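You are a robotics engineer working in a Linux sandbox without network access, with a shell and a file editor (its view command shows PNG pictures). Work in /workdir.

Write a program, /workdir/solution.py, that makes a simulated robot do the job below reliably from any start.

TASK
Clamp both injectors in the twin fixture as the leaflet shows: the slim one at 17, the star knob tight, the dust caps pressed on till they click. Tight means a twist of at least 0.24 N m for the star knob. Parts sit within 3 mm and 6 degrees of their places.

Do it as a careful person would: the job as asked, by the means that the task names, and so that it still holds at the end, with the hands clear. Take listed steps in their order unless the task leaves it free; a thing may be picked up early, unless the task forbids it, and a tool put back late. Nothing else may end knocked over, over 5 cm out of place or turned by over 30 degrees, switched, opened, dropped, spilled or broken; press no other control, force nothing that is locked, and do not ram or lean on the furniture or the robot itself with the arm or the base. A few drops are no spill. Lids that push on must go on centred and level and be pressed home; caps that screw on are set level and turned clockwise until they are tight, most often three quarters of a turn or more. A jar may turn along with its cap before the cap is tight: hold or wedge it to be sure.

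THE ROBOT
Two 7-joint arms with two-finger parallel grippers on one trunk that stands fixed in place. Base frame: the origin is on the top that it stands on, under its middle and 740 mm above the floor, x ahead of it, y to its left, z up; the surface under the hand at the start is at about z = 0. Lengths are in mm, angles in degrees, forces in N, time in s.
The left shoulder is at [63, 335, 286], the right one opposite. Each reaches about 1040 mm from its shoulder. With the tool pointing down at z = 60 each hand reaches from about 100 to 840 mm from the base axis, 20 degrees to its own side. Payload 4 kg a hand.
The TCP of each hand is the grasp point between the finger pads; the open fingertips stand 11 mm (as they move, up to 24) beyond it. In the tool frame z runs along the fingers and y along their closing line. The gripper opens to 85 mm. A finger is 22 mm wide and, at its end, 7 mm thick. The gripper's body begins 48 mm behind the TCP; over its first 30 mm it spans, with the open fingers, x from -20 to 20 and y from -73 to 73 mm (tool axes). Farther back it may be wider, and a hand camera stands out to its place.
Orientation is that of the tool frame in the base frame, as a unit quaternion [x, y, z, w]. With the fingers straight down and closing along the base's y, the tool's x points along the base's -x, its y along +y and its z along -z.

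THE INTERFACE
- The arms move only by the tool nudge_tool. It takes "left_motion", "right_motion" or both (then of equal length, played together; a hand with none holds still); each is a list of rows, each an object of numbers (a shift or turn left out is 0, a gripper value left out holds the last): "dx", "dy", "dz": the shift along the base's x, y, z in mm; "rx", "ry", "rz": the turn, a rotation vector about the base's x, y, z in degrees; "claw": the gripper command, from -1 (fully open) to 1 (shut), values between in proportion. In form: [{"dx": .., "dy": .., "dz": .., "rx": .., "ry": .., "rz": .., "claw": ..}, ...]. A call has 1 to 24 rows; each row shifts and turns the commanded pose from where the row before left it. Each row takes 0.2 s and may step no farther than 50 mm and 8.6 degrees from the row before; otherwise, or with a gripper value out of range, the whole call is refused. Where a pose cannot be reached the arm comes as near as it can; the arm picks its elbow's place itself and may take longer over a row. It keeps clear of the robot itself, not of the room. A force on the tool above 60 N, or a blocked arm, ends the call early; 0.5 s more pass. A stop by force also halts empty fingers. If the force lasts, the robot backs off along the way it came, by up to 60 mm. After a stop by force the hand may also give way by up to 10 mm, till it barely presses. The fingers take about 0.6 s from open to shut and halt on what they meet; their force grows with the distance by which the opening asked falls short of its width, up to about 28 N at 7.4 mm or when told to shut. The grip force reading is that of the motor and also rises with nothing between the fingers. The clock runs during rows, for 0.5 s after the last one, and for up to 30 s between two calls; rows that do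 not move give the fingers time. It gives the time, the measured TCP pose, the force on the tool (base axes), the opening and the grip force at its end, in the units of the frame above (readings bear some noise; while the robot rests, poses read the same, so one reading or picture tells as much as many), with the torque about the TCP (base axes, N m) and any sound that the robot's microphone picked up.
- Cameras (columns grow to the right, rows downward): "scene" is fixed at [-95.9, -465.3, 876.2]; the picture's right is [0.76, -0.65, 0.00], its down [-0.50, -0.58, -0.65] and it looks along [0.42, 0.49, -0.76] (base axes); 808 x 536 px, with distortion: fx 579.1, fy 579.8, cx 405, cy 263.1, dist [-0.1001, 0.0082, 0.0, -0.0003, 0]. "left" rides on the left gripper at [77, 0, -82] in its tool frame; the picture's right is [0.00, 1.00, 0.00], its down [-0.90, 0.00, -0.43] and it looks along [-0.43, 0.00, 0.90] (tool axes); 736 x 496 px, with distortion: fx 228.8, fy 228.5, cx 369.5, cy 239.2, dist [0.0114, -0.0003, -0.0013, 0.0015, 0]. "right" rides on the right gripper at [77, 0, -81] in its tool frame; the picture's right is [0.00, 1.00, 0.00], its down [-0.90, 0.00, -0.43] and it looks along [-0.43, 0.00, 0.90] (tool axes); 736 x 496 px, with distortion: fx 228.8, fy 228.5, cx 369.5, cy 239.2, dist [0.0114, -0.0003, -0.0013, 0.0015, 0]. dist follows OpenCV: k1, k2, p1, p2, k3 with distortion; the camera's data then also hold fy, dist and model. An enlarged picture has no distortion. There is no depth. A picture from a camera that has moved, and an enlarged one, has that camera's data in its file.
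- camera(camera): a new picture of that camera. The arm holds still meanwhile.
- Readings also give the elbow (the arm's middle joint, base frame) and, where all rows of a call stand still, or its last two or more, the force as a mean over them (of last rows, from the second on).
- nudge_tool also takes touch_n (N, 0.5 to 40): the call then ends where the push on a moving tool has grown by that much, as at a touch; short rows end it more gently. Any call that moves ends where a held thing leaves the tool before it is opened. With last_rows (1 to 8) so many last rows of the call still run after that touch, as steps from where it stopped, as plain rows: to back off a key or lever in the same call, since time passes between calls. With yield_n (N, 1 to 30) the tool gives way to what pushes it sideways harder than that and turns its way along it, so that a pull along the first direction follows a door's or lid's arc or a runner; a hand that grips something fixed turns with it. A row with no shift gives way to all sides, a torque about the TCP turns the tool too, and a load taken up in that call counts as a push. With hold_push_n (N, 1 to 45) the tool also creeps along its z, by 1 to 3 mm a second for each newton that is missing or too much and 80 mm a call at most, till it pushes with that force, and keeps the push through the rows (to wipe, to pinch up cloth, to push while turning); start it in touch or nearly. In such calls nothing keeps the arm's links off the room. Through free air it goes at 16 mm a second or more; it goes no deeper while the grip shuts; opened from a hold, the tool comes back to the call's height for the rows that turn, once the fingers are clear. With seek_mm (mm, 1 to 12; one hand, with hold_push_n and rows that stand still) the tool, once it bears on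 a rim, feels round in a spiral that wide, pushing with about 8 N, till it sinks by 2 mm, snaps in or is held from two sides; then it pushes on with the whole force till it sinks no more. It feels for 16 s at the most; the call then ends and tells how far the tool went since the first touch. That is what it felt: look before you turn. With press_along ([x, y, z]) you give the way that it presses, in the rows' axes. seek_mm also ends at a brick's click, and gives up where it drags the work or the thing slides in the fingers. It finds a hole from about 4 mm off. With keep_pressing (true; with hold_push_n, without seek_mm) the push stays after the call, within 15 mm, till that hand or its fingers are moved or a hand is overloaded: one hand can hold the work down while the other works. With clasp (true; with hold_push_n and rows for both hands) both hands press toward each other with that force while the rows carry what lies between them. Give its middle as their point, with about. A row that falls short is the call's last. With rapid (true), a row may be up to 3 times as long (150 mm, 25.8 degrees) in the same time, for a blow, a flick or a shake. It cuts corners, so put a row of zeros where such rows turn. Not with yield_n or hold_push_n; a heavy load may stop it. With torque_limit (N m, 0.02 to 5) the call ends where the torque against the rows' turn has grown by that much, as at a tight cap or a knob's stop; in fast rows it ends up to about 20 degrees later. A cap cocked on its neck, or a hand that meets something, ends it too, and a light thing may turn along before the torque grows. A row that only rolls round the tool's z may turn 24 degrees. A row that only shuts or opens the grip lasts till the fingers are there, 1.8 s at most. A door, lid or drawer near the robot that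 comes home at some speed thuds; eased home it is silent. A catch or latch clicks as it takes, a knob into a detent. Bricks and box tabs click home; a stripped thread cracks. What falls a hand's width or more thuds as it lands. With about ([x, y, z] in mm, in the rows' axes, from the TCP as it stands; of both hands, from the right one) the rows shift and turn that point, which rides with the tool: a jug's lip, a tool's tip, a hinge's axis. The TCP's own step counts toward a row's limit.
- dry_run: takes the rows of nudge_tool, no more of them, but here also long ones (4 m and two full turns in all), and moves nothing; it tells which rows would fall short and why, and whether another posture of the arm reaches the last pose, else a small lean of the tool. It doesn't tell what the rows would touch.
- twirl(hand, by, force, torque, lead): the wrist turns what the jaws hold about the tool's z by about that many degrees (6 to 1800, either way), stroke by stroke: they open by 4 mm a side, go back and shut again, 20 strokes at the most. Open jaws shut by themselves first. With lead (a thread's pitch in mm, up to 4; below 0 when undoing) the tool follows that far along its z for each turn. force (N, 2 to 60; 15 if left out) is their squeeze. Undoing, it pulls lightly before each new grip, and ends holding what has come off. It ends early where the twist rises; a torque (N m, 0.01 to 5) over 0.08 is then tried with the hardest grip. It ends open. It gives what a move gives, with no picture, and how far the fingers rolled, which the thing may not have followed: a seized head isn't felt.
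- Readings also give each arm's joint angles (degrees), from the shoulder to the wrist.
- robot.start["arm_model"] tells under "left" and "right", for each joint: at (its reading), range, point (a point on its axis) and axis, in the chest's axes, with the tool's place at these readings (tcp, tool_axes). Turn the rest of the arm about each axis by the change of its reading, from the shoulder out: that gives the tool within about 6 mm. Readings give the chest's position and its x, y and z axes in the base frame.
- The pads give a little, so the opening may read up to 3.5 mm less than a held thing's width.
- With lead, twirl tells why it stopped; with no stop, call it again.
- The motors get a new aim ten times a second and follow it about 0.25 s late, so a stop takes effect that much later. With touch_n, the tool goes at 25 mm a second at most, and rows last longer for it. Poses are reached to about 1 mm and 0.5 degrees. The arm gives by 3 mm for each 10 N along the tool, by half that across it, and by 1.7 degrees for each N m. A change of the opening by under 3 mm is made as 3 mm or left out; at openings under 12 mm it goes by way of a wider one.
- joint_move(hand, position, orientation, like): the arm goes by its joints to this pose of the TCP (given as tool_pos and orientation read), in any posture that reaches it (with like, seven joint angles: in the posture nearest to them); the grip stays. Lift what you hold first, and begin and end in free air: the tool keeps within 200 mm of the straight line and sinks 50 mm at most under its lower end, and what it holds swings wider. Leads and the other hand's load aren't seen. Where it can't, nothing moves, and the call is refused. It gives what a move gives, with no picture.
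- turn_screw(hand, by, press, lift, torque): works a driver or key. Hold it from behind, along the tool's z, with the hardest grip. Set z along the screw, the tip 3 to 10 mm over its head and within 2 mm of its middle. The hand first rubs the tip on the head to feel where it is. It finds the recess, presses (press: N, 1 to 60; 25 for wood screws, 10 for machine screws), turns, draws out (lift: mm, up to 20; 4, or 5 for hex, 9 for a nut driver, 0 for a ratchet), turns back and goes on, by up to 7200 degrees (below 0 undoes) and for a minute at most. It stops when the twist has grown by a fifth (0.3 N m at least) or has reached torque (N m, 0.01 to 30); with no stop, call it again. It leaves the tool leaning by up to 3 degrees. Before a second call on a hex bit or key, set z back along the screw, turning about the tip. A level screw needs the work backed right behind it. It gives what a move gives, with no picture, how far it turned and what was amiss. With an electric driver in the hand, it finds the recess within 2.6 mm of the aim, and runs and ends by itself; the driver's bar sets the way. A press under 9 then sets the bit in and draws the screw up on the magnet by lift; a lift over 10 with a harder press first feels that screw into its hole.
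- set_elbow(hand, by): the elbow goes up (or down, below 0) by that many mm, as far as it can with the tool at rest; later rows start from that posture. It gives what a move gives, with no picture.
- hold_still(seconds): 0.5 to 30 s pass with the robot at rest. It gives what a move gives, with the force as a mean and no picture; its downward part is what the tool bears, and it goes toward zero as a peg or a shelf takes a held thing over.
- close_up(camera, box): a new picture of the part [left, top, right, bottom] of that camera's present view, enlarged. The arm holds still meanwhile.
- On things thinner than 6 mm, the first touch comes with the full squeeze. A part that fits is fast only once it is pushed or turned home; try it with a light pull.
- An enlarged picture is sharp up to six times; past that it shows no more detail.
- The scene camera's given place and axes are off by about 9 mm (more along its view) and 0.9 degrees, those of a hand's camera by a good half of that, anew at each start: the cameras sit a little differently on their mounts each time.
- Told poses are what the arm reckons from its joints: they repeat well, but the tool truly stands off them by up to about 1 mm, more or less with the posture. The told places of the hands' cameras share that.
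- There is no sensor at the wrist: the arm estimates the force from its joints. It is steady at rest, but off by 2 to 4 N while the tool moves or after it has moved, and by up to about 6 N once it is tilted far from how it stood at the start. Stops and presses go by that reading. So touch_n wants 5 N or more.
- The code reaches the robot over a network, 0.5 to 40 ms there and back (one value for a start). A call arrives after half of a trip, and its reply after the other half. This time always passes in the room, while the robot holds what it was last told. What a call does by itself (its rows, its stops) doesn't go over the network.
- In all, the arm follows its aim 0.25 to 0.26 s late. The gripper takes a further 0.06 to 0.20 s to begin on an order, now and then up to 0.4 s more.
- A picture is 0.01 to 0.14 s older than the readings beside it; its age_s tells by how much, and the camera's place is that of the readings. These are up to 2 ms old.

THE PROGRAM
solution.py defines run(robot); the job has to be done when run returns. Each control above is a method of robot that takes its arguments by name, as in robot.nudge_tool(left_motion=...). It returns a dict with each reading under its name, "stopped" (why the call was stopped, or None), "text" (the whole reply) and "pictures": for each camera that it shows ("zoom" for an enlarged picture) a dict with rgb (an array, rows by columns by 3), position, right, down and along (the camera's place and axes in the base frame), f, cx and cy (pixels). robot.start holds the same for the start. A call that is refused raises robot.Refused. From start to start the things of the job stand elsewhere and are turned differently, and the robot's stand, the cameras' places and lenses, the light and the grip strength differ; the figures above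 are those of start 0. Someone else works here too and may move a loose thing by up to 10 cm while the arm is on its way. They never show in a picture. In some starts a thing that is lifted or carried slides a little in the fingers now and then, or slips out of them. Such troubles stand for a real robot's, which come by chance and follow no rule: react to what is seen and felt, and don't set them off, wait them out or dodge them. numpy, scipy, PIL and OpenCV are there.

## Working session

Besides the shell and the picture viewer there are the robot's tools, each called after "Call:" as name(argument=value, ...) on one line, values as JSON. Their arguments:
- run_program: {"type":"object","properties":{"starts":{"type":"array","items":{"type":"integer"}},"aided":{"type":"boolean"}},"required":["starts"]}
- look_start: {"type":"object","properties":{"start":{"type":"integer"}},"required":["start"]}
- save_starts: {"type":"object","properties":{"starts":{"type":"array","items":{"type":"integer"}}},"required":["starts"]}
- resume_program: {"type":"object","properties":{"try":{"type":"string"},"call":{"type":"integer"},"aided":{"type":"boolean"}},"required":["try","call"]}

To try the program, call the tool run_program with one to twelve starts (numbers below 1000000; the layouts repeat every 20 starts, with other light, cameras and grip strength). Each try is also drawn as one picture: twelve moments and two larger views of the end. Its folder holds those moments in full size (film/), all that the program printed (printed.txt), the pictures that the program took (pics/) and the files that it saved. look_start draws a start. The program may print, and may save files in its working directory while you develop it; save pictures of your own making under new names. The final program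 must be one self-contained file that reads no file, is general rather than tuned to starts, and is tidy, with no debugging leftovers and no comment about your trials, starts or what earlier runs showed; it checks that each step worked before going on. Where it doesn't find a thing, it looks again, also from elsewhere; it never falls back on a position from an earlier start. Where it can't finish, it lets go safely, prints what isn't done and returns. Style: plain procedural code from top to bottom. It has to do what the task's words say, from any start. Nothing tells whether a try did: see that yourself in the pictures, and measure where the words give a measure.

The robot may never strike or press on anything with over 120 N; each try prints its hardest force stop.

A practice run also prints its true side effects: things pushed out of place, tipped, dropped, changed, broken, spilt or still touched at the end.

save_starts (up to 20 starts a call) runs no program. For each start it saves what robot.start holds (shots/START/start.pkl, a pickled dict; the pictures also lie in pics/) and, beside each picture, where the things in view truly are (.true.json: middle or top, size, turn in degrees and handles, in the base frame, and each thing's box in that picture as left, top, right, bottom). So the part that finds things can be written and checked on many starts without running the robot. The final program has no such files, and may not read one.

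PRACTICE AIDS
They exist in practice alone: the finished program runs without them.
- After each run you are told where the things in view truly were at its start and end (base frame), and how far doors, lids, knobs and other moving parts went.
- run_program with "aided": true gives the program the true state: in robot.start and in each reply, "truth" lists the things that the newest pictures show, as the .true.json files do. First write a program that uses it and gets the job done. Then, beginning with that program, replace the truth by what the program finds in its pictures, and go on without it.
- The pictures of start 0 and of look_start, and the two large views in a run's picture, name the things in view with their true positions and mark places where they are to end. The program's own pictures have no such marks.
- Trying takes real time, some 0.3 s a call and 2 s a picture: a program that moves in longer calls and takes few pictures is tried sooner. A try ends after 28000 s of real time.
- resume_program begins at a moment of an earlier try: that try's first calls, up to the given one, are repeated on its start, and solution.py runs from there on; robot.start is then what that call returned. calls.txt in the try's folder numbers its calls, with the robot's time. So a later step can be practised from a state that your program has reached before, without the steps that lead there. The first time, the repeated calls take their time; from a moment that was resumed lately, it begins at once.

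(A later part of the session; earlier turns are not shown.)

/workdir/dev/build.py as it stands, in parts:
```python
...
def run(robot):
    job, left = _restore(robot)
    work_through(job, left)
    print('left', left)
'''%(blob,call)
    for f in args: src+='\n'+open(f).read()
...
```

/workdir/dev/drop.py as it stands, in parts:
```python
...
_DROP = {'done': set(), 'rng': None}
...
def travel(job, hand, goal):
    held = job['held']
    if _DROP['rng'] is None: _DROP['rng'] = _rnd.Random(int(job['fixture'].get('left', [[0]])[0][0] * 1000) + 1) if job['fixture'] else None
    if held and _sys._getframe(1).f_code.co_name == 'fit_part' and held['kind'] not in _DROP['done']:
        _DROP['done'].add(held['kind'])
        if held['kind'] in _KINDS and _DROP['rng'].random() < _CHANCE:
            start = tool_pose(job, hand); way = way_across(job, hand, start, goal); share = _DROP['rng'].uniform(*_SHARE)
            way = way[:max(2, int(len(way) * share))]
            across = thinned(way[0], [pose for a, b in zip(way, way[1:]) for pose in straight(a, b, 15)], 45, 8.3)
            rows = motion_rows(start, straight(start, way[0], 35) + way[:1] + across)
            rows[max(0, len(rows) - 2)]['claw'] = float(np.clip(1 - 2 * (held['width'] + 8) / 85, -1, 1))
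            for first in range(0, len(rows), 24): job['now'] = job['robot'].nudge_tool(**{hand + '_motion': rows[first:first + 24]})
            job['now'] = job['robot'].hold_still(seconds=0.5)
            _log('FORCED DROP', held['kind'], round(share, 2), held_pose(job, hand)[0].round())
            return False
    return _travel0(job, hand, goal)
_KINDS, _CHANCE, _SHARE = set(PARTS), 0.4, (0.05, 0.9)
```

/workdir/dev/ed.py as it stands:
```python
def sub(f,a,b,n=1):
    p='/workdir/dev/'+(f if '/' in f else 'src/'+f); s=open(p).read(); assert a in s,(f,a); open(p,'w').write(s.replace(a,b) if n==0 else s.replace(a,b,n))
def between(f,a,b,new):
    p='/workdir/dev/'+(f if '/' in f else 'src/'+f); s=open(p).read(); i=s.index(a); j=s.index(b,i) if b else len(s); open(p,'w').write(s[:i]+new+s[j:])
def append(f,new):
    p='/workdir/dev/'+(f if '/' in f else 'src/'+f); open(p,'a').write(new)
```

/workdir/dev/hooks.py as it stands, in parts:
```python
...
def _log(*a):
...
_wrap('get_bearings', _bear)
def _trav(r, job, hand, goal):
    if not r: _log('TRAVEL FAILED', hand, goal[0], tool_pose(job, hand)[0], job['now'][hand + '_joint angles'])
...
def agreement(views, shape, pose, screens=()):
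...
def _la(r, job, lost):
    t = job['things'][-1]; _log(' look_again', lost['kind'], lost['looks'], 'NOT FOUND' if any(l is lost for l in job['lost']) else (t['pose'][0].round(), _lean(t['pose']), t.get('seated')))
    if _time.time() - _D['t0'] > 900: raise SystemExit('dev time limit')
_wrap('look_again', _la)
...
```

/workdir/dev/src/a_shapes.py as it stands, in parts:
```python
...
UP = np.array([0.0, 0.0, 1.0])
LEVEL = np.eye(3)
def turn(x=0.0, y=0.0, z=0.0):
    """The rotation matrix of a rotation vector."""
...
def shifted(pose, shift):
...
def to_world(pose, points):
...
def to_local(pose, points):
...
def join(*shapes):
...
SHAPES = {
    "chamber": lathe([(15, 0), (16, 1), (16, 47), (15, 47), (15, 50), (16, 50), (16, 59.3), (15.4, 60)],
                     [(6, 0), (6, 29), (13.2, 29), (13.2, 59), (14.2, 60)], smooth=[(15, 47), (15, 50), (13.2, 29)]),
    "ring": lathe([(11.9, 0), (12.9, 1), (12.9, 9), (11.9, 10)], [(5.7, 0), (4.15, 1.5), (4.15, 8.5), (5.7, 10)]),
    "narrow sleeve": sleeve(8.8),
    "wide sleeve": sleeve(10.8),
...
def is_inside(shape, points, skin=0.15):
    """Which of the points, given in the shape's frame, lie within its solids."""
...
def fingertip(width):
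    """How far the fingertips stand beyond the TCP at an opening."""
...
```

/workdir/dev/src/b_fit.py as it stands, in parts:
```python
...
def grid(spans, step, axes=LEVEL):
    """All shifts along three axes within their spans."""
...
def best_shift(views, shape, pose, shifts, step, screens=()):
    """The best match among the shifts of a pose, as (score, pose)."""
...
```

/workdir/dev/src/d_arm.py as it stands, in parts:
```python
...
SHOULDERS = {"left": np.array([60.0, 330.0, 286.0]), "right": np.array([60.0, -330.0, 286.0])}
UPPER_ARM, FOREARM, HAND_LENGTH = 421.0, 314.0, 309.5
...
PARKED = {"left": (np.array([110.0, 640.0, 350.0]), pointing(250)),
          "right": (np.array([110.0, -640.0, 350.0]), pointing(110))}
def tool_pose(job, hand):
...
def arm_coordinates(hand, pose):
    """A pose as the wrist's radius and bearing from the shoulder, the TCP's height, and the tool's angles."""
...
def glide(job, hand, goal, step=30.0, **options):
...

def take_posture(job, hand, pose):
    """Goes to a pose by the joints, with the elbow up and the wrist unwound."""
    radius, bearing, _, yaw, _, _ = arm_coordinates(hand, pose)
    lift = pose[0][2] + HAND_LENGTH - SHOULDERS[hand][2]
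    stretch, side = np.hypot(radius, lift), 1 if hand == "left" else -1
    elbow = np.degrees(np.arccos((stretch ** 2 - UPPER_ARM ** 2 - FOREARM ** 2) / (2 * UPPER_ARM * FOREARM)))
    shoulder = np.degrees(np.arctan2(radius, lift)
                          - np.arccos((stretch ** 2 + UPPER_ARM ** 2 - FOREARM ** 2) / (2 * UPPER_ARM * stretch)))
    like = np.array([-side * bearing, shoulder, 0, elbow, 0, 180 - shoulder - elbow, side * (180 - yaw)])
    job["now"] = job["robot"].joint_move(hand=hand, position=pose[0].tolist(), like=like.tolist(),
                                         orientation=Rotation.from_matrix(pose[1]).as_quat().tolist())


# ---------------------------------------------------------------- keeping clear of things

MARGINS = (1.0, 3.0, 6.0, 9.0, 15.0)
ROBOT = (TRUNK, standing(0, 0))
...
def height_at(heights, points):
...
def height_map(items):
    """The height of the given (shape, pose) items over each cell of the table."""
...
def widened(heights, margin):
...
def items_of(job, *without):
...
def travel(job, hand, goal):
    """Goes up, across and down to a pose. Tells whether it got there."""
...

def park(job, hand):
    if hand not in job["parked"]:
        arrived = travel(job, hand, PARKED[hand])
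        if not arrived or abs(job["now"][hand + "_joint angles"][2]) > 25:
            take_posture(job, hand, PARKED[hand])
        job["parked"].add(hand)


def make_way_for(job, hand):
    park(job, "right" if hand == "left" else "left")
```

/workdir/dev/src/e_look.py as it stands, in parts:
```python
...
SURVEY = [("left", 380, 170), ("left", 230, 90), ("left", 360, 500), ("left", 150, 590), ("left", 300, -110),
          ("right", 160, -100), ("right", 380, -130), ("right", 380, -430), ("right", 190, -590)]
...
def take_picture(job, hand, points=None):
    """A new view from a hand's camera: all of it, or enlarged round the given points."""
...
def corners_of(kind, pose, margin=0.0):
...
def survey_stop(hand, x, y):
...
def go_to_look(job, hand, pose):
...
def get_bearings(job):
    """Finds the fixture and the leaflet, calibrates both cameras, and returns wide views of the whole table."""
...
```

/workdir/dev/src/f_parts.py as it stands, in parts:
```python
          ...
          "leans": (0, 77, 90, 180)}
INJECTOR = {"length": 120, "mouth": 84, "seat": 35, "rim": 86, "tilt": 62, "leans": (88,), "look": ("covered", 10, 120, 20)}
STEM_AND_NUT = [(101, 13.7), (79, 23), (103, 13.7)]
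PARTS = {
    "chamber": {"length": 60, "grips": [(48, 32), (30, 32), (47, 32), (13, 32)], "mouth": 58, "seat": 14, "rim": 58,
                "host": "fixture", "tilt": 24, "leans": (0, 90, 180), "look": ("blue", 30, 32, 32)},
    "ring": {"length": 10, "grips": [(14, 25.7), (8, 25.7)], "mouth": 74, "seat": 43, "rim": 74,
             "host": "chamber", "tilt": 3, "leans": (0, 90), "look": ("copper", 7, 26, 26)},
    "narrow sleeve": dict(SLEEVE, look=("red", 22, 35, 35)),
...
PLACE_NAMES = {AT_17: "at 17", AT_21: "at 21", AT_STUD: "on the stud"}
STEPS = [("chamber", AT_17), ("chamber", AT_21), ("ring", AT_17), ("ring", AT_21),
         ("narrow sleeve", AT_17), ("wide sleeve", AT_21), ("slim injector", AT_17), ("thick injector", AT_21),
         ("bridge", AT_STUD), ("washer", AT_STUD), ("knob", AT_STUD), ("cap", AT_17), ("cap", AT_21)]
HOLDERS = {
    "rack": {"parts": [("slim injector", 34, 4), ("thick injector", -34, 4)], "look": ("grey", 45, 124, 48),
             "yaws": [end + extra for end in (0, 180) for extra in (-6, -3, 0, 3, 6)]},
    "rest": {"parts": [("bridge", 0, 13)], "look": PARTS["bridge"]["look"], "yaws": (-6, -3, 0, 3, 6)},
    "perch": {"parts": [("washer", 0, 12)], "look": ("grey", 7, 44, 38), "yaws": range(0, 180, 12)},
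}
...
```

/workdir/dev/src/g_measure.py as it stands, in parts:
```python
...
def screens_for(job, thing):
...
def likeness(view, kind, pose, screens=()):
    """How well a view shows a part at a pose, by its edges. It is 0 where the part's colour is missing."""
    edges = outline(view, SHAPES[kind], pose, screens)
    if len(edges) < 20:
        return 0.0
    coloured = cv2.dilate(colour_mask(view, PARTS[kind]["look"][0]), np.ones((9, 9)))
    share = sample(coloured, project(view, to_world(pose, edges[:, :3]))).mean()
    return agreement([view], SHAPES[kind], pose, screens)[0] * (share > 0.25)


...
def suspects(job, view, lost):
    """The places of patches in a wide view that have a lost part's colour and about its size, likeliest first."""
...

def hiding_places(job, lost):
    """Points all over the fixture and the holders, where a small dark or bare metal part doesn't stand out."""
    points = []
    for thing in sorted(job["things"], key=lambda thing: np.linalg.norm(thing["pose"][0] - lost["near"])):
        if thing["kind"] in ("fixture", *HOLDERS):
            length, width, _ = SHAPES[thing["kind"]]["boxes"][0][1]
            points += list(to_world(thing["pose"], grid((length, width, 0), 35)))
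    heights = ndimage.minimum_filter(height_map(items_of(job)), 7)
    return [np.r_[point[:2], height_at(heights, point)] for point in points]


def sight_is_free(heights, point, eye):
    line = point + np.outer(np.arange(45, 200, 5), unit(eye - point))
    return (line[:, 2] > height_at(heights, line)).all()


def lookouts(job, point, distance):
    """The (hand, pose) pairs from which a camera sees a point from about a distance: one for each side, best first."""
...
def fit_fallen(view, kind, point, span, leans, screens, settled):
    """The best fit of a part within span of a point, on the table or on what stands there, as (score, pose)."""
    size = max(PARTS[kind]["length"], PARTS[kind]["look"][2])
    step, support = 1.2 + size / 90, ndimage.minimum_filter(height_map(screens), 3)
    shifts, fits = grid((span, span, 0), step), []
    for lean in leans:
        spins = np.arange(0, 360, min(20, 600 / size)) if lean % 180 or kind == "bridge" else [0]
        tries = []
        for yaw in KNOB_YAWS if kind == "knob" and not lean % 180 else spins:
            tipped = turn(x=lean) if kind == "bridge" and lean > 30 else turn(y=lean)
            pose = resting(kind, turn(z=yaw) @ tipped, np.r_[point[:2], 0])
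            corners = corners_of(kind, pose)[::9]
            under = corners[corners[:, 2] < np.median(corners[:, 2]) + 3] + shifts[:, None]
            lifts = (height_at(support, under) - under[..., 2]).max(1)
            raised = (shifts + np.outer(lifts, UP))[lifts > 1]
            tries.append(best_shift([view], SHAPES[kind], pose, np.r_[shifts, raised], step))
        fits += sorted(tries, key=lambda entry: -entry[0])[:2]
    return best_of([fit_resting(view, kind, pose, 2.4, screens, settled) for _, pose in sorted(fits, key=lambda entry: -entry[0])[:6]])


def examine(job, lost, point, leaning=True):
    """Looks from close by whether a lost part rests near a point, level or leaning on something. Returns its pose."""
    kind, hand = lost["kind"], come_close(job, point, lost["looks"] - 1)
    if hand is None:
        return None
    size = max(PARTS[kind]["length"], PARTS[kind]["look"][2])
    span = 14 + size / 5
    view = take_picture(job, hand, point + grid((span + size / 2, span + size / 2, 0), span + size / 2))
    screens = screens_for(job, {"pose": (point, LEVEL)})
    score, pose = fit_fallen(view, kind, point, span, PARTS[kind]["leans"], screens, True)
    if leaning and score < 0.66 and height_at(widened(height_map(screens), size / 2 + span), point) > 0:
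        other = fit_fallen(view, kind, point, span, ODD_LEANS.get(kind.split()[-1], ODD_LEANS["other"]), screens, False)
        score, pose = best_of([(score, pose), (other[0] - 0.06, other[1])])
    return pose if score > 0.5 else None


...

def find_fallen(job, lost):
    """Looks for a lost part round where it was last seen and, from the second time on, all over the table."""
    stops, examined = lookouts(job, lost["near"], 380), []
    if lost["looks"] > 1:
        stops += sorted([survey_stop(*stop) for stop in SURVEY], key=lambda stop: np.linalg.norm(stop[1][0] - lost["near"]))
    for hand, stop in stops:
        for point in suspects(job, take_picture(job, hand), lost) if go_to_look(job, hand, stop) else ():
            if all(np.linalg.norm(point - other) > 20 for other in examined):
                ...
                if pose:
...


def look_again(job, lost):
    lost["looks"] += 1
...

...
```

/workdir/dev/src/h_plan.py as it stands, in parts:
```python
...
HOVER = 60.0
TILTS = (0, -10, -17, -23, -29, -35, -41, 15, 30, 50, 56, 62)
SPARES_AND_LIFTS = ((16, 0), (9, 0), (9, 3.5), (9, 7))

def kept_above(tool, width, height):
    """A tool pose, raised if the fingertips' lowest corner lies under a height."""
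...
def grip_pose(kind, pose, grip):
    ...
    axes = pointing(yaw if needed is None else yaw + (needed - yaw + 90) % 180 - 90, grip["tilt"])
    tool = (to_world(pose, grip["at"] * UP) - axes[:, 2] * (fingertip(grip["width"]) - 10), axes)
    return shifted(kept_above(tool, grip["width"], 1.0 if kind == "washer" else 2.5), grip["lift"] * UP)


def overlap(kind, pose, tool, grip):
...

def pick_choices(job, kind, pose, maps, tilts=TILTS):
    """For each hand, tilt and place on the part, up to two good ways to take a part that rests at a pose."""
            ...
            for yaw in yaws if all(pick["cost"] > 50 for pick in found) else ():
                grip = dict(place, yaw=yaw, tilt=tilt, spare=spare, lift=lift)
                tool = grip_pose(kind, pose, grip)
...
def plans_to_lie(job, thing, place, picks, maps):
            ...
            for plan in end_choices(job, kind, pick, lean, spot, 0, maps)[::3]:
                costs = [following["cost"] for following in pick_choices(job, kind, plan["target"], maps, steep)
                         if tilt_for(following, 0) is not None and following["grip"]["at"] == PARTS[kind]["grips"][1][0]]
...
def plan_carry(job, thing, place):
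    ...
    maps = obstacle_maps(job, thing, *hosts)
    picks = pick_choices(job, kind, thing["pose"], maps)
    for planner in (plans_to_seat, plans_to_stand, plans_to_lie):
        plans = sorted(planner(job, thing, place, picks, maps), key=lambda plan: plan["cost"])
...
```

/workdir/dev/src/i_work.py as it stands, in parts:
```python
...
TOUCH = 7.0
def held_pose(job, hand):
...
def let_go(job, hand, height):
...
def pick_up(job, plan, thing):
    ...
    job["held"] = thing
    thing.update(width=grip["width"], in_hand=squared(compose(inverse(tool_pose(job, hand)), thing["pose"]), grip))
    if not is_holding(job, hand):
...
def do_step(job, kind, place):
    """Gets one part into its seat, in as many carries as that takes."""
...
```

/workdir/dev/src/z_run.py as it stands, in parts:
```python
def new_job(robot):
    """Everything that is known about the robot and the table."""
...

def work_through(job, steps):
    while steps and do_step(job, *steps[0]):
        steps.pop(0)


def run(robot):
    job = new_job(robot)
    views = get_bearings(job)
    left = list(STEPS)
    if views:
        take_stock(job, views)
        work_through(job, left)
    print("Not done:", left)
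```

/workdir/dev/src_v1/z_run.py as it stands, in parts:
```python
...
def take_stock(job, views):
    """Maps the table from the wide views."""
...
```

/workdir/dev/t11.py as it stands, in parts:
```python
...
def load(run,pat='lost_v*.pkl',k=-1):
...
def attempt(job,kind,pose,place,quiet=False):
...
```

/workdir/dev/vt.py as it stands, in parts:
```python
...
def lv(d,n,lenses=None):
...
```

View /workdir/pics/m1.png

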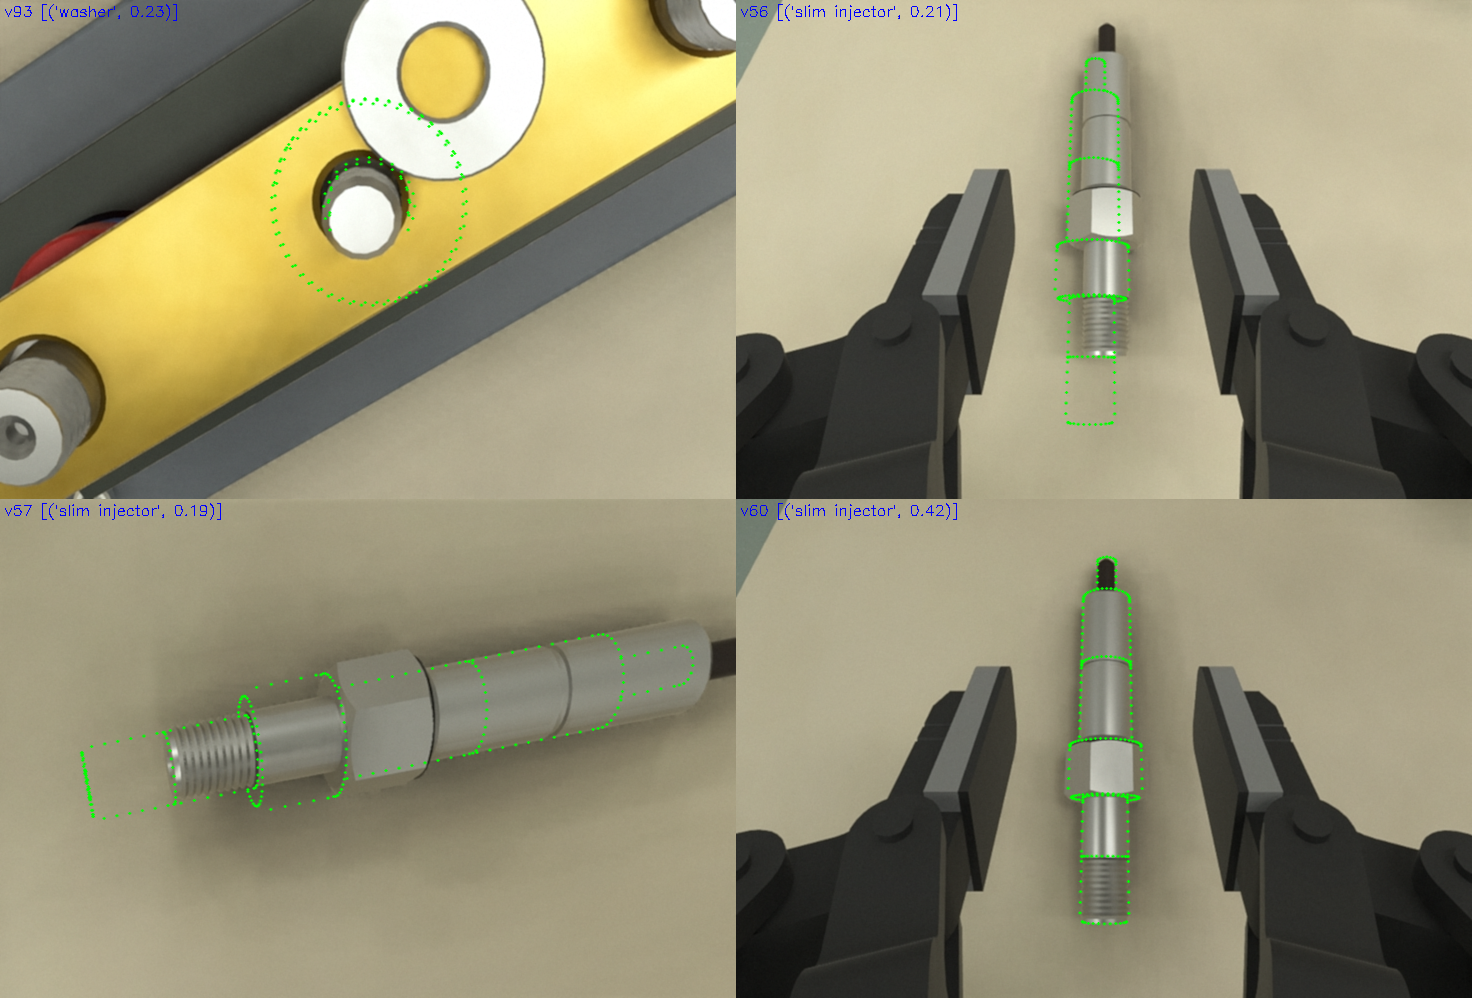

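```bash
cd /workdir && cp -r dev/src dev/src_v2 && cat > /tmp/e1.py <<'EOF'
exec(open('/workdir/dev/ed.py').read())
# --- poses that lie within known solids are impossible
sub('g_measure.py','''            raised = (shifts + np.outer(lifts, UP))[lifts > 1]
            tries.append(best_shift([view], SHAPES[kind], pose, np.r_[shifts, raised], step))
''','''            buried = np.any([is_inside(shape, to_local(place, under + UP), 2).any(1) for shape, place in screens]
                            + [lifts < -np.inf], 0)
            places = np.r_[shifts[~buried], (shifts + np.outer(lifts, UP))[buried | (lifts > 1)]]
            tries.append(best_shift([view], SHAPES[kind], pose, places, step))
''')
sub('g_measure.py','''    return agreement([view], SHAPES[kind], pose, screens)[0] * (share > 0.25)
''','''    return agreement([view], SHAPES[kind], pose, screens)[0] * (share > 0.16) / PARTS[kind].get("contrast", 1)
''')
sub('f_parts.py','''"leans": (88,), "look": ("covered", 10, 120, 20)}''','''"leans": (88,), "contrast": 0.77,
            "look": ("covered", 10, 120, 20)}''')
EOF
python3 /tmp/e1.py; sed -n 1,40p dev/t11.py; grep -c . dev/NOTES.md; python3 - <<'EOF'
import pickle
s=pickle.load(open('/workdir/shots/0/start.pkl','rb'))
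for j in s['arm_model']['left']['joints'] if 'joints' in s['arm_model']['left'] else s['arm_model']['left'].items(): print(j)
EOF
```

```text
# offline: plans for given fallen poses
exec(open('/workdir/dev/vt.py').read())
can_visit=lambda *a:True; make_way_for=lambda *a:None
def load(run,pat='lost_v*.pkl',k=-1):
    job,lost=pickle.load(open(sorted(glob.glob('/workdir/runs/'+run+'/'+pat))[k],'rb')); job['tried']=[]; job.setdefault('table',ndimage.binary_closing(job['bare']|(height_map(items_of(job)+[ROBOT])>0),iterations=8)); return job,lost
def show(p): return p and (p['hand'],round(p['cost']),{k:(round(v) if k!='endwise' else v) for k,v in p['grip'].items()},'end',arm_coordinates(p['hand'],p['end']).round(),p['target'] and (p['target'][0].round(),round(lean_of(p['target']))))
def attempt(job,kind,pose,place,quiet=False):
    th={'kind':kind,'pose':pose,'fell':True}; job=dict(job,things=job['things']+[th],tried=[])
    for i in range(4):
        t0=time.time(); p=plan_carry(job,th,place)
        if not quiet: print('  ',show(p),'%.1fs'%(time.time()-t0))
        if not p:
            t0=time.time(); r=plan_push(job,th)
            if not quiet: print('   push',r and (r[0],r[1][0].round(),r[2][0].round(),arm_coordinates(r[0],r[1]).round()),'%.1fs'%(time.time()-t0))
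            if r: return -2
        if not p or p['target'] is None: return (i+1) if p else 0
        th['pose']=p['target']
    return -1
if len(sys.argv)==1:
  for run,kind,xy,yaw,lean,place in (('019_start60','thick injector',(120,325),-104,88,-52),('019_start64','slim injector',(238,429),-21,88,52),('019_start61','thick injector',(431,161),91,88,-52),('019_start61','thick injector',(431,161),-89,88,-52),('019_start63','chamber',(62,7),108,90,52)):
    job,lost=load(run,k=-1 if run!='019_start64' else 4); job['things']=[t for t in job['things'] if t['kind']!=kind or 'seated' in t]
    print(run,kind); attempt(job,kind,resting(kind,turn(z=yaw)@turn(y=lean),np.array([*xy,0.])),place)
15
('at', [30.56, 8.85, -7.45, 75.55, 1.18, 95.64, 142.2])
('range', [[-175.0, 175.0], [-126.0, 126.0], [-175.0, 175.0], [2.0, 145.0], [-175.0, 175.0], [-117.0, 117.0], [-175.0, 175.0]])
('point', [[60.0, 330.0, -128.3], [62.7, 334.6, 0.0], [93.8, 323.7, 207.9], [117.8, 302.2, 415.9], [277.7, 170.0, 436.7], [360.9, 105.3, 447.2], [360.9, 105.1, 279.7]])
('axis', [[0.0, 0.0, -1.0], [0.5084, 0.8611, 0.0], [0.1324, -0.0782, 0.9881], [0.6145, 0.7887, -0.0199], [0.7862, -0.61, 0.099], [0.613, 0.7901, 0.0005], [0.0008, 0.0, -1.0]])
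('slides', [False, False, False, False, False, False, False])
('tcp', [361.0, 105.1, 137.7])
('tool_axes', [[-1.0, 0.0002, -0.0008], [0.0002, 1.0, 0.0], [0.0008, 0.0, -1.0]])
```

View /workdir/start0/pics/000_scene.png

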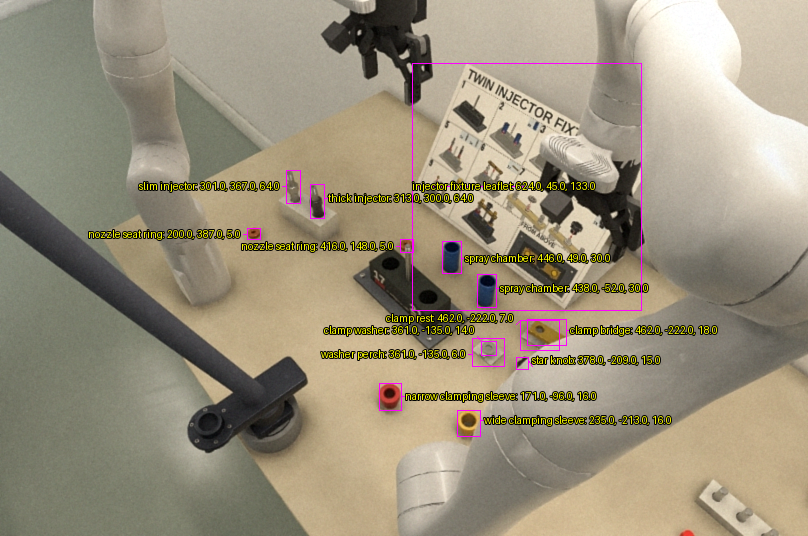

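```bash
cd /workdir && cat > /tmp/e2.py <<'EOF'
exec(open('/workdir/dev/ed.py').read())
between('d_arm.py','def take_posture','\n\n# ---------------------------------------------------------------- keeping clear','''def take_posture(job, hand, pose, swing=0.0):
    """Goes to a pose by the joints, with the elbow up and the wrist unwound, or swung outward from there."""
    radius, bearing, _, yaw, _, _ = arm_coordinates(hand, pose)
    lift = pose[0][2] + HAND_LENGTH - SHOULDERS[hand][2]
    stretch, side = np.hypot(radius, lift), 1 if hand == "left" else -1
    elbow = np.degrees(np.arccos((stretch ** 2 - UPPER_ARM ** 2 - FOREARM ** 2) / (2 * UPPER_ARM * FOREARM)))
    shoulder = np.degrees(np.arctan2(radius, lift)
                          - np.arccos((stretch ** 2 + UPPER_ARM ** 2 - FOREARM ** 2) / (2 * UPPER_ARM * stretch)))
    like = np.array([-side * bearing, shoulder, 0, elbow, 0, 180 - shoulder - elbow - swing, side * (180 - yaw)])
    axes = turn(*(-swing * turn(z=bearing)[:, 1])) @ pose[1]
    position = pose[0] + HAND_LENGTH * (axes - pose[1])[:, 2]
    try:
        job["now"] = job["robot"].joint_move(hand=hand, position=position.tolist(), like=like.tolist(),
                                             orientation=Rotation.from_matrix(axes).as_quat().tolist())
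    except job["robot"].Refused:
        return False
    return True
''')
between('d_arm.py','def park(','def make_way_for','''def is_unwound(job, hand):
    angles = job["now"][hand + "_joint angles"]
    return abs(angles[2]) < 25 and angles[5] > 0


def park(job, hand):
    """Takes a hand aside. A wrist that has flipped over is brought back by way of the stretched hand."""
    if hand not in job["parked"]:
        if not (travel(job, hand, PARKED[hand]) and is_unwound(job, hand) or take_posture(job, hand, PARKED[hand])):
            for swing in (60, 0):
                take_posture(job, hand, PARKED[hand], swing)
        job["parked"].add(hand)


''')
# --- shallow grips on a raised surface
sub('h_plan.py','SPARES_AND_LIFTS = ((16, 0), (9, 0), (9, 3.5), (9, 7))','SPARES_AND_LIFTS = ((16, 0), (9, 0), (9, 3.5), (9, 7))')
sub('h_plan.py','''    return shifted(kept_above(tool, grip["width"], 1.0 if kind == "washer" else 2.5), grip["lift"] * UP)''',
'''    return shifted(kept_above(tool, grip["width"], grip["floor"] + (1.0 if kind == "washer" else 2.5)), grip["lift"] * UP)''')
sub('h_plan.py','def pick_choices(job, kind, pose, maps, tilts=TILTS):','def pick_choices(job, kind, pose, maps, floor=0.0, tilts=TILTS):')
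sub('h_plan.py','grip = dict(place, yaw=yaw, tilt=tilt, spare=spare, lift=lift)','grip = dict(place, yaw=yaw, tilt=tilt, spare=spare, lift=lift, floor=floor)')
sub('h_plan.py','pick_choices(job, kind, plan["target"], maps, steep)','pick_choices(job, kind, plan["target"], maps, tilts=steep)')
sub('h_plan.py','''    picks = pick_choices(job, kind, thing["pose"], maps)
''','''    floor = max(corners_of(kind, thing["pose"])[:, 2].min(), 0) if "fell" in thing else 0.0
    picks = pick_choices(job, kind, thing["pose"], maps, floor)
''')
# --- hiding places near by come at once
between('g_measure.py','def hiding_places','def sight_is_free','''def hiding_places(job, lost):
    """Points on the fixture and the holders, where a small dull part doesn't stand out: at first only those near by."""
    points = [point for thing in job["things"] if thing["kind"] in ("fixture", *HOLDERS)
              for point in to_world(thing["pose"], grid(SHAPES[thing["kind"]]["boxes"][0][1] * (1, 1, 0), 35))]
    heights, reach = ndimage.minimum_filter(height_map(items_of(job)), 7), np.inf if lost["looks"] > 1 else 75
    points = sorted(points, key=lambda point: np.linalg.norm(point - lost["near"]))
    return [np.r_[point[:2], height_at(heights, point)] for point in points if np.linalg.norm(point - lost["near"]) < reach]


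''')
between('g_measure.py','def find_fallen','def look_again','''def places_to_examine(job, lost):
    """Looks round where a lost part was last seen and, from the second time on, all over the table."""
    stops = lookouts(job, lost["near"], 380)
    if lost["looks"] > 1:
        stops += sorted([survey_stop(*stop) for stop in SURVEY], key=lambda stop: np.linalg.norm(stop[1][0] - lost["near"]))
    for number, (hand, stop) in enumerate(stops):
        if go_to_look(job, hand, stop):
            yield from [(point, True) for point in suspects(job, take_picture(job, hand), lost)]
        if lost["kind"] in ("knob", "washer") and number == (0 if lost["looks"] == 1 else len(stops) - 1):
            yield from [(point, False) for point in hiding_places(job, lost)]


def find_fallen(job, lost):
    examined = []
    for point, leaning in places_to_examine(job, lost):
        if all(np.linalg.norm(point - other) > 20 for other in examined):
            examined.append(point)
            pose = examine(job, lost, point, leaning)
            if pose:
                return {"kind": lost["kind"], "pose": pose, "fell": True}
    return None


''')
sub('g_measure.py','def examine(job, lost, point, leaning=True):','def examine(job, lost, point, leaning):')
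sub('i_work.py','thing.update(width=grip["width"], in_hand=','thing.update(hand=hand, width=grip["width"], in_hand=')
between('z_run.py','def work_through',None,'''def work_through(job, steps):
    """Does the steps in their order and strikes them off, up to the first one that fails."""
    while steps and do_step(job, *steps[0]):
        steps.pop(0)


def stand_clear(job):
    """Lowers what is still held until it rests on something, lets go, and takes both hands aside."""
    if job["held"]:
        hand = job["held"]["hand"]
        lowest = corners_of(job["held"]["kind"], held_pose(job, hand))[:, 2].min()
        glide(job, hand, shifted(tool_pose(job, hand), -(lowest + 3) * UP), 4, touch_n=TOUCH)
        let_go(job, hand, HOVER)
    for hand in SHOULDERS:
        park(job, hand)


def run(robot):
    job, steps = new_job(robot), list(STEPS)
    try:
        views = get_bearings(job) or get_bearings(job)
        if views:
            take_stock(job, views)
            work_through(job, steps)
        else:
            print("The fixture wasn't found.")
    except robot.Refused as refusal:
        print("The robot refused a move:", refusal)
    stand_clear(job)
    if steps:
        print("Not done:", ", ".join(f"{kind} {PLACE_NAMES[place]}" for kind, place in steps))
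    else:
        print("Both injectors are clamped, the knob is tight and both caps have clicked.")
''')
EOF
python3 /tmp/e2.py && cat > /tmp/t12.py <<'EOF'
sys_argv=1
import sys; sys.argv.append('x')
exec(open('/workdir/dev/t11.py').read())
for run,n,pt in (('020_start65',82,(277,-54,0)),('020_start64',93,(335.8,194.4,133)),('020_start64',94,(335.8,194.4,133))):
    job,lost=load(run)
    v=lv(run,n); point=np.array(pt,float)
    screens=screens_for(job,{'pose':(point,LEVEL)})
    t0=time.time(); s,p=fit_fallen(v,'washer',point,19.2,(0,),screens,True); print(run,n,s,p[0],time.time()-t0)
    print([q.round() for q in hiding_places(job,dict(lost,looks=1))])
    attempt(job,'washer',p,0.0)
EOF
python3 /tmp/t12.py
```

```text
020_start65 82 0.9185143729253483 [288.89 -52.22   7.19] 0.19080281257629395
[array([300., -75.,   7.]), array([300., -40.,   7.]), array([335., -75.,  58.]), array([335., -40., 133.]), array([ 300., -110.,    0.]), array([300.,  -5.,   7.]), array([ 335., -110.,    0.]), array([335.,  -5., 133.]), array([ 243., -114.,    4.])]
   ('right', 84, {'at': 6, 'width': 25, 'endwise': False, 'yaw': 0, 'tilt': -17, 'spare': 16, 'lift': 0, 'floor': 7}, 'end', array([280.,  54.,  29.,  76., -17.,   0.]), (array([162., -30.,   0.]), 0)) 1.2s
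   ('right', 25, {'at': 6, 'width': 25, 'endwise': False, 'yaw': 130, 'tilt': 0, 'spare': 16, 'lift': 0, 'floor': 0}, 'end', array([426.,  50., 160., 180.,   0.,   0.]), None) 0.4s
020_start64 93 0.9347821739367206 [345.41 178.04 132.38] 0.23121237754821777
[array([335., 160., 132.]), array([335., 195., 132.]), array([370., 160.,   7.]), array([300., 160.,   7.]), array([370., 195.,   7.]), array([335., 125.,  57.]), array([300., 195.,   7.]), array([370., 125.,   7.]), array([300., 125.,   7.]), array([335., 230., 132.]), array([370., 230.,   7.]), array([300., 230.,   7.])]
   ('left', 41, {'at': 6, 'width': 25, 'endwise': False, 'yaw': 100, 'tilt': 0, 'spare': 16, 'lift': 0, 'floor': 132}, 'end', array([306., -26., 160., 116.,   0.,   0.]), None) 0.7s
020_start64 94 0.9274772220083579 [345.46 178.08 132.41] 0.2253434658050537
[array([335., 160., 132.]), array([335., 195., 132.]), array([370., 160.,   7.]), array([300., 160.,   7.]), array([370., 195.,   7.]), array([335., 125.,  57.]), array([300., 195.,   7.]), array([370., 125.,   7.]), array([300., 125.,   7.]), array([335., 230., 132.]), array([370., 230.,   7.]), array([300., 230.,   7.])]
   ('left', 41, {'at': 6, 'width': 25, 'endwise': False, 'yaw': 100, 'tilt': 0, 'spare': 16, 'lift': 0, 'floor': 132}, 'end', array([306., -26., 160., 116.,   0.,   0.]), None) 0.7s
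```

```bash
cd /workdir && cat > /tmp/e3.py <<'EOF'
exec(open('/workdir/dev/ed.py').read())
sub('h_plan.py','''    tool = (to_world(pose, grip["at"] * UP) - axes[:, 2] * (fingertip(grip["width"]) - 10), axes)
''','''    tool = (to_world(pose, grip["at"] * UP) - axes[:, 2] * (fingertip(grip["width"]) - 10), axes)
    if kind == "washer" and grip["tilt"]:  # It is so thin that only the low corner of a tilted pad reaches it.
        tool = shifted(tool, 5 * np.sign(axes[2, 0]) * axes[:, 0])
''')
sub('./build.py',"    print('left', left)\n","    stand_clear(job); print('left', left, job['now']['left_joint angles'], job['now']['right_joint angles'])\n")
sub('./hooks.py',"def _trav(","def _tp(r, job, hand, pose, swing=0): _log('posture', hand, swing, r, np.round(job['now'][hand + '_joint angles']).tolist()) if job['now']['clock'] > 60 else None\n_wrap('take_posture', _tp)\ndef _trav(")
import pickle
st,lost=pickle.load(open('/workdir/runs/020_start64/lost_v095.pkl','rb'))
print([(l['kind'],l['looks']) for l in st['lost']], st['parked'])
for l in st['lost']: l['looks']=0
pickle.dump((st,'washer',0.0),open('/workdir/runs/020_start64/state_c451.pkl','wb'))
EOF
python3 /tmp/e3.py; sed -n 447,456p runs/020_start64/calls.txt; python3 dev/build.py resume 020_start64 451
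```

```text
[('washer', 2)] {'right'}
447 754.6 s nudge_tool
448 755.7 s nudge_tool
449 758.9 s nudge_tool
450 759.9 s hold_still
451 760.9 s nudge_tool
452 762.0 s nudge_tool
453 762.1 s dry_run
454 765.4 s nudge_tool
455 765.5 s close_up
456 765.8 s close_up
1998 lines
```

Call:
resume_program(try="020_start64", call=451, aided=true)

```text
start 64: the program ran to its end; ended at 1208 s after 159 calls; force stops 0; side effects: none; picture: runs/021_start64/film.png
truly, at the start (base frame, mm): spray chamber middle [450.0, 82.0, 30.0], turned -132.0 degrees; nozzle seat ring middle [355.0, 552.0, 5.0], turned -27.0 degrees; narrow clamping sleeve middle [125.0, 169.0, 16.0], turned 145.0 degrees; slim injector middle [328.0, 484.0, 64.0], turned -86.0 degrees; spray chamber middle [151.0, 369.0, 30.0], turned 7.0 degrees; nozzle seat ring middle [258.0, 340.0, 5.0], turned 29.0 degrees; wide clamping sleeve middle [87.0, 2.0, 16.0], turned -147.0 degrees; thick injector middle [332.0, 416.0, 64.0], turned -86.0 degrees; clamp bridge middle [450.0, -34.0, 18.0], turned -95.0 degrees; clamp washer middle [336.0, 34.0, 14.0], turned -61.0 degrees; inlet dust cap middle [276.0, -15.0, 8.0], turned 57.0 degrees; inlet dust cap middle [433.0, -144.0, 8.0], turned 19.0 degrees; star knob middle [323.0, -97.0, 15.0], turned 76.0 degrees; clamp rest middle [450.0, -34.0, 7.0], turned -95.0 degrees; washer perch middle [336.0, 34.0, 6.0], turned -61.0 degrees; injector fixture leaflet middle [607.0, 229.0, 133.0], turned -88.0 degrees
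truly, at the end (base frame, mm): spray chamber middle [335.0, 247.0, 44.0], turned -110.0 degrees; nozzle seat ring middle [335.0, 247.0, 48.0], turned -28.0 degrees; slim injector middle [335.0, 247.0, 95.0], turned 61.0 degrees; spray chamber middle [335.0, 143.0, 44.0], turned -45.0 degrees; nozzle seat ring middle [335.0, 143.0, 48.0], turned 152.0 degrees; wide clamping sleeve middle [335.0, 143.0, 70.0], turned 163.0 degrees; thick injector middle [335.0, 144.0, 95.0], turned -96.0 degrees; clamp bridge middle [335.0, 195.0, 128.0], turned -90.0 degrees; clamp washer middle [335.0, 195.0, 135.0], turned 12.0 degrees; inlet dust cap middle [335.0, 144.0, 149.0], turned 146.0 degrees; inlet dust cap middle [335.0, 247.0, 149.0], turned 25.0 degrees; star knob middle [335.0, 195.0, 152.0], turned -58.0 degrees; square-bore drive hub middle [305.0, -525.0, 13.0], turned -78.0 degrees; injector rack middle [335.0, 448.0, 26.0], turned -82.0 degrees; spacer collar middle [275.0, -405.0, 5.0], turned -90.0 degrees
left [] [-73.8, 0.4, 7.8, 98.3, -0.5, 81.4, 11.3] [-44.7, -0.5, 36.4, 98.9, 0.4, 81.6, 11.1]
```

```bash
cd /workdir; python3 dev/sm.py 021_start64 | cut -c1-250 | head -70; grep posture runs/021_start64/log.txt | grep -v dry_run | head
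```

```text
021_start64 1201.8
  c455 washer 0: standing v1 washer False (0.25, 0) [335.75 194.66 132.55] lean 0.4 Terr [-8.2 16.7 -0.5] tilt 180 find_in_place
  c455 washer 0: look_again washer 1 NOT FOUND
  c456 washer 0: standing v2 washer False (0.24, 0) [335.82 194.65 132.6] lean 0.1 Terr [-8.2 16.6 -0.4] tilt 180 find_in_place
  c459 washer 0: suspects v3 left [[363, 430, 0]] Terr [-344. -178. -133.] tilt 180
  c462 washer 0: examine v4 washer [363. 430. 0.] 0.21 [348. 417. 54.] lean 0.0 Terr [3.9 238.7 -80.9] tilt 180 cpu 0.1
  c462 washer 0: examine v4 washer [363. 430. 0.] 0.42 [343. 415. 57.] lean 18.9 Terr [-1.3 236.6 -77.6] tilt 180 cpu 0.8
  c463 washer 0: <dry_run go_to_look ["left hand would fall short: row 10, 11 (row 10: the arm would meet the robot's body; short by 18.0 mm and 2.0 degrees; another posture of the arm reaches the last pose)"]
  c464 washer 0: <dry_run go_to_look ['left hand would fall short: row 10, 11 (row 10: joint 6, 7 at its end (1 is at the shoulder); short by 80.0 mm and 3.0 degrees; another posture of the arm reaches the last pose)'
  c466 washer 0: REFUSED joint_move it found no way there; nothing moved
  c466 washer 0: posture left 0 False [-8.0, 31.0, 114.0, 100.0, 152.0, -94.0, -126.0]
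  c467 washer 0: posture left 60 True [-52.0, -0.0, 29.0, 99.0, -0.0, 21.0, 12.0]
  c468 washer 0: posture left 0 True [-51.0, -1.0, 30.0, 99.0, 0.0, 81.0, 11.0]
  c472 washer 0: suspects v5 right [[366, 417, 1], [360, 474, 2], [271, -410, 2]] Terr [-344. -178. -133.] tilt 180
  c474 washer 0: posture right 0 True [-49.0, -1.0, 32.0, 99.0, 0.0, 81.0, 11.0]
  c477 washer 0: examine v6 washer [360. 474. 2.] 0.11 [351. 471. 54.] lean 0.0 Terr [7.4 292.6 -81.1] tilt 180 cpu 0.1
  c477 washer 0: examine v6 washer [360. 474. 2.] 0.2 [344. 478. 64.] lean 65.0 Terr [-0.1 300.2 -70.6] tilt 180 cpu 0.6
  c479 washer 0: posture left 0 True [-50.0, -1.0, 31.0, 99.0, 0.0, 81.0, 11.0]
  c482 washer 0: examine v7 washer [271. -410. 2.] 0.32 [278. -408. 2.] lean 0.0 Terr [-65.7 -586.2 -133.] tilt 180 cpu 0.1
  c485 washer 0: suspects v8 right [[40, -38, 0]] Terr [-344. -178. -133.] tilt 180
  c488 washer 0: examine v9 washer [40. -38. 0.] 0.1 [23. -31. 2.] lean 0.0 Terr [-321.1 -209.4 -133.] tilt 180 cpu 0.1
  c491 washer 0: posture right 0 True [-53.0, -1.0, 28.0, 99.0, 0.0, 81.0, 11.0]
  c494 washer 0: suspects v10 left [[363, 436, 1]] Terr [-344. -178. -133.] tilt 180
  c497 washer 0: suspects v11 left [[385, 389, 1]] Terr [-344. -178. -133.] tilt 180
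  c500 washer 0: examine v12 washer [385. 389. 1.] 0.06 [379. 401. 2.] lean 0.0 Terr [35. 222.8 -133.] tilt 180 cpu 0.1
  c500 washer 0: examine v12 washer [385. 389. 1.] 0.2 [365. 404. 13.] lean 66.0 Terr [21. 225.7 -122.3] tilt 180 cpu 1.0
  c502 washer 0: posture left 0 True [-47.0, -0.0, 34.0, 99.0, 0.0, 82.0, 11.0]
  c505 washer 0: suspects v13 right [[272, -406, 1]] Terr [-344. -178. -133.] tilt 180
  c508 washer 0: suspects v14 right [[10, -365, 1]] Terr [-344. -178. -133.] tilt 180
  c512 washer 0: examine v15 washer [10. -365. 1.] 0.14 [21. -348. 2.] lean 0.0 Terr [-323.2 -526.3 -133.] tilt 180 cpu 0.1
  c517 washer 0: examine v16 washer [335. 160. 132.] 0.95 [344. 178. 134.] lean 0.0 Terr [0.1 0.1 -0.7] tilt 180 cpu 0.3
  c517 washer 0: look_again washer 2 (array([344., 178., 132.]), 0.0, None)
  c520 washer 0: posture right 0 True [-45.0, -0.0, 36.0, 99.0, 0.0, 82.0, 11.0]
 778.3 c466 posture left 0 False [-8.0, 31.0, 114.0, 100.0, 152.0, -94.0, -126.0]
 787.4 c467 posture left 60 True [-52.0, -0.0, 29.0, 99.0, -0.0, 21.0, 12.0]
 791.1 c468 posture left 0 True [-51.0, -1.0, 30.0, 99.0, 0.0, 81.0, 11.0]
 803.6 c474 posture right 0 True [-49.0, -1.0, 32.0, 99.0, 0.0, 81.0, 11.0]
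 816.0 c479 posture left 0 True [-50.0, -1.0, 31.0, 99.0, 0.0, 81.0, 11.0]
 840.5 c491 posture right 0 True [-53.0, -1.0, 28.0, 99.0, 0.0, 81.0, 11.0]
 858.1 c502 posture left 0 True [-47.0, -0.0, 34.0, 99.0, 0.0, 82.0, 11.0]
 894.9 c520 posture right 0 True [-45.0, -0.0, 36.0, 99.0, 0.0, 82.0, 11.0]
```

```bash
cd /workdir && cat > /tmp/e4.py <<'EOF'
exec(open('/workdir/dev/ed.py').read())
sub('g_measure.py','''    stops = lookouts(job, lost["near"], 380)
''','''    height = height_at(widened(height_map(items_of(job)), 30), lost["near"])
    stops = lookouts(job, lost["near"] + height * UP, 380 - 0.7 * height)
''')
sub('d_arm.py','abs(angles[2]) < 25','abs(angles[2]) < 40')
sub('./hooks.py',"_D['t0'] > 900","_D['t0'] > 1500")
sub('./drop.py',"held['kind'] in _KINDS and _DROP['rng'].random() < _CHANCE","_DROP['rng'].random() < _CHANCE.get(held['kind'], 0.1)")
sub('./drop.py',"_KINDS, _CHANCE, _SHARE = set(PARTS), 0.4, (0.05, 0.9)","_CHANCE, _SHARE = {'knob': .9, 'cap': .9, 'chamber': .6, 'washer': .3, 'bridge': .3, 'slim injector': .15, 'thick injector': .15}, (0.05, 0.95)")
EOF
python3 /tmp/e4.py; cat > /tmp/t13.py <<'EOF'
import sys; sys.argv.append('x')
exec(open('/workdir/dev/t11.py').read())
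for run in ('020_start65','020_start64','020_start63'):
    job,lost=load(run); job['parked']=set()
    for d in ((0,0),(0,52),(30,-20),(60,0),(0,-100)):
        near=np.r_[job['fixture']['left'][0][:2]+d,0]
        height = height_at(widened(height_map(items_of(job)), 30), near)
        print(run,d,height,[(h,p[0].round()) for h,p in lookouts(job, near + height * UP, 380 - 0.7 * height)])
EOF
python3 /tmp/t13.py; python3 dev/build.py dev/drop.py
```

```text
020_start65 (0, 0) 149.76413 [('right', array([310., -48., 343.])), ('left', array([310.,  38., 343.])), ('right', array([379., -30., 343.]))]
020_start65 (0, 52) 154.76413 [('left', array([310.,  90., 345.])), ('left', array([292.,  22., 345.])), ('left', array([379.,  72., 345.]))]
020_start65 (30, -20) 132.63145 [('right', array([322., -50., 338.])), ('left', array([340.,  18., 338.])), ('right', array([390., -68., 338.]))]
020_start65 (60, 0) 6.9641256 [('right', array([352., -30., 301.])), ('left', array([370.,  38., 301.])), ('right', array([420., -48., 301.]))]
020_start65 (0, -100) 85.631454 [('right', array([ 292., -130.,  324.])), ('right', array([ 360., -148.,  324.])), ('right', array([310., -62., 324.]))]
020_start64 (0, 0) 149.49115 [('left', array([292., 220., 343.])), ('left', array([310., 152., 343.])), ('left', array([360., 238., 343.]))]
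020_start64 (0, 52) 154.49115 [('left', array([292., 272., 345.])), ('left', array([310., 204., 345.])), ('left', array([360., 290., 345.]))]
020_start64 (30, -20) 132.49115 [('left', array([322., 200., 338.])), ('left', array([340., 132., 338.])), ('left', array([390., 218., 338.]))]
020_start64 (60, 0) 6.691149 [('left', array([352., 220., 301.])), ('left', array([370., 152., 301.])), ('left', array([420., 238., 301.]))]
020_start64 (0, -100) 132.49115 [('left', array([292., 120., 338.])), ('left', array([360., 138., 338.])), ('left', array([310.,  52., 338.]))]
020_start63 (0, 0) 149.56732 [('right', array([310., -48., 343.])), ('left', array([310.,  39., 343.])), ('right', array([378., -29., 343.]))]
020_start63 (0, 52) 154.56732 [('left', array([310.,  91., 345.])), ('left', array([292.,  23., 345.])), ('left', array([378.,  73., 345.]))]
020_start63 (30, -20) 132.636 [('right', array([340., -68., 338.])), ('left', array([340.,  19., 338.])), ('right', array([408., -49., 338.]))]
020_start63 (60, 0) 6.7673264 [('right', array([352., -29., 301.])), ('left', array([370.,  39., 301.])), ('right', array([420., -48., 301.]))]
020_start63 (0, -100) 85.635994 [('right', array([ 292., -129.,  324.])), ('right', array([ 360., -148.,  324.])), ('right', array([310., -61., 324.]))]
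2012 lines
```

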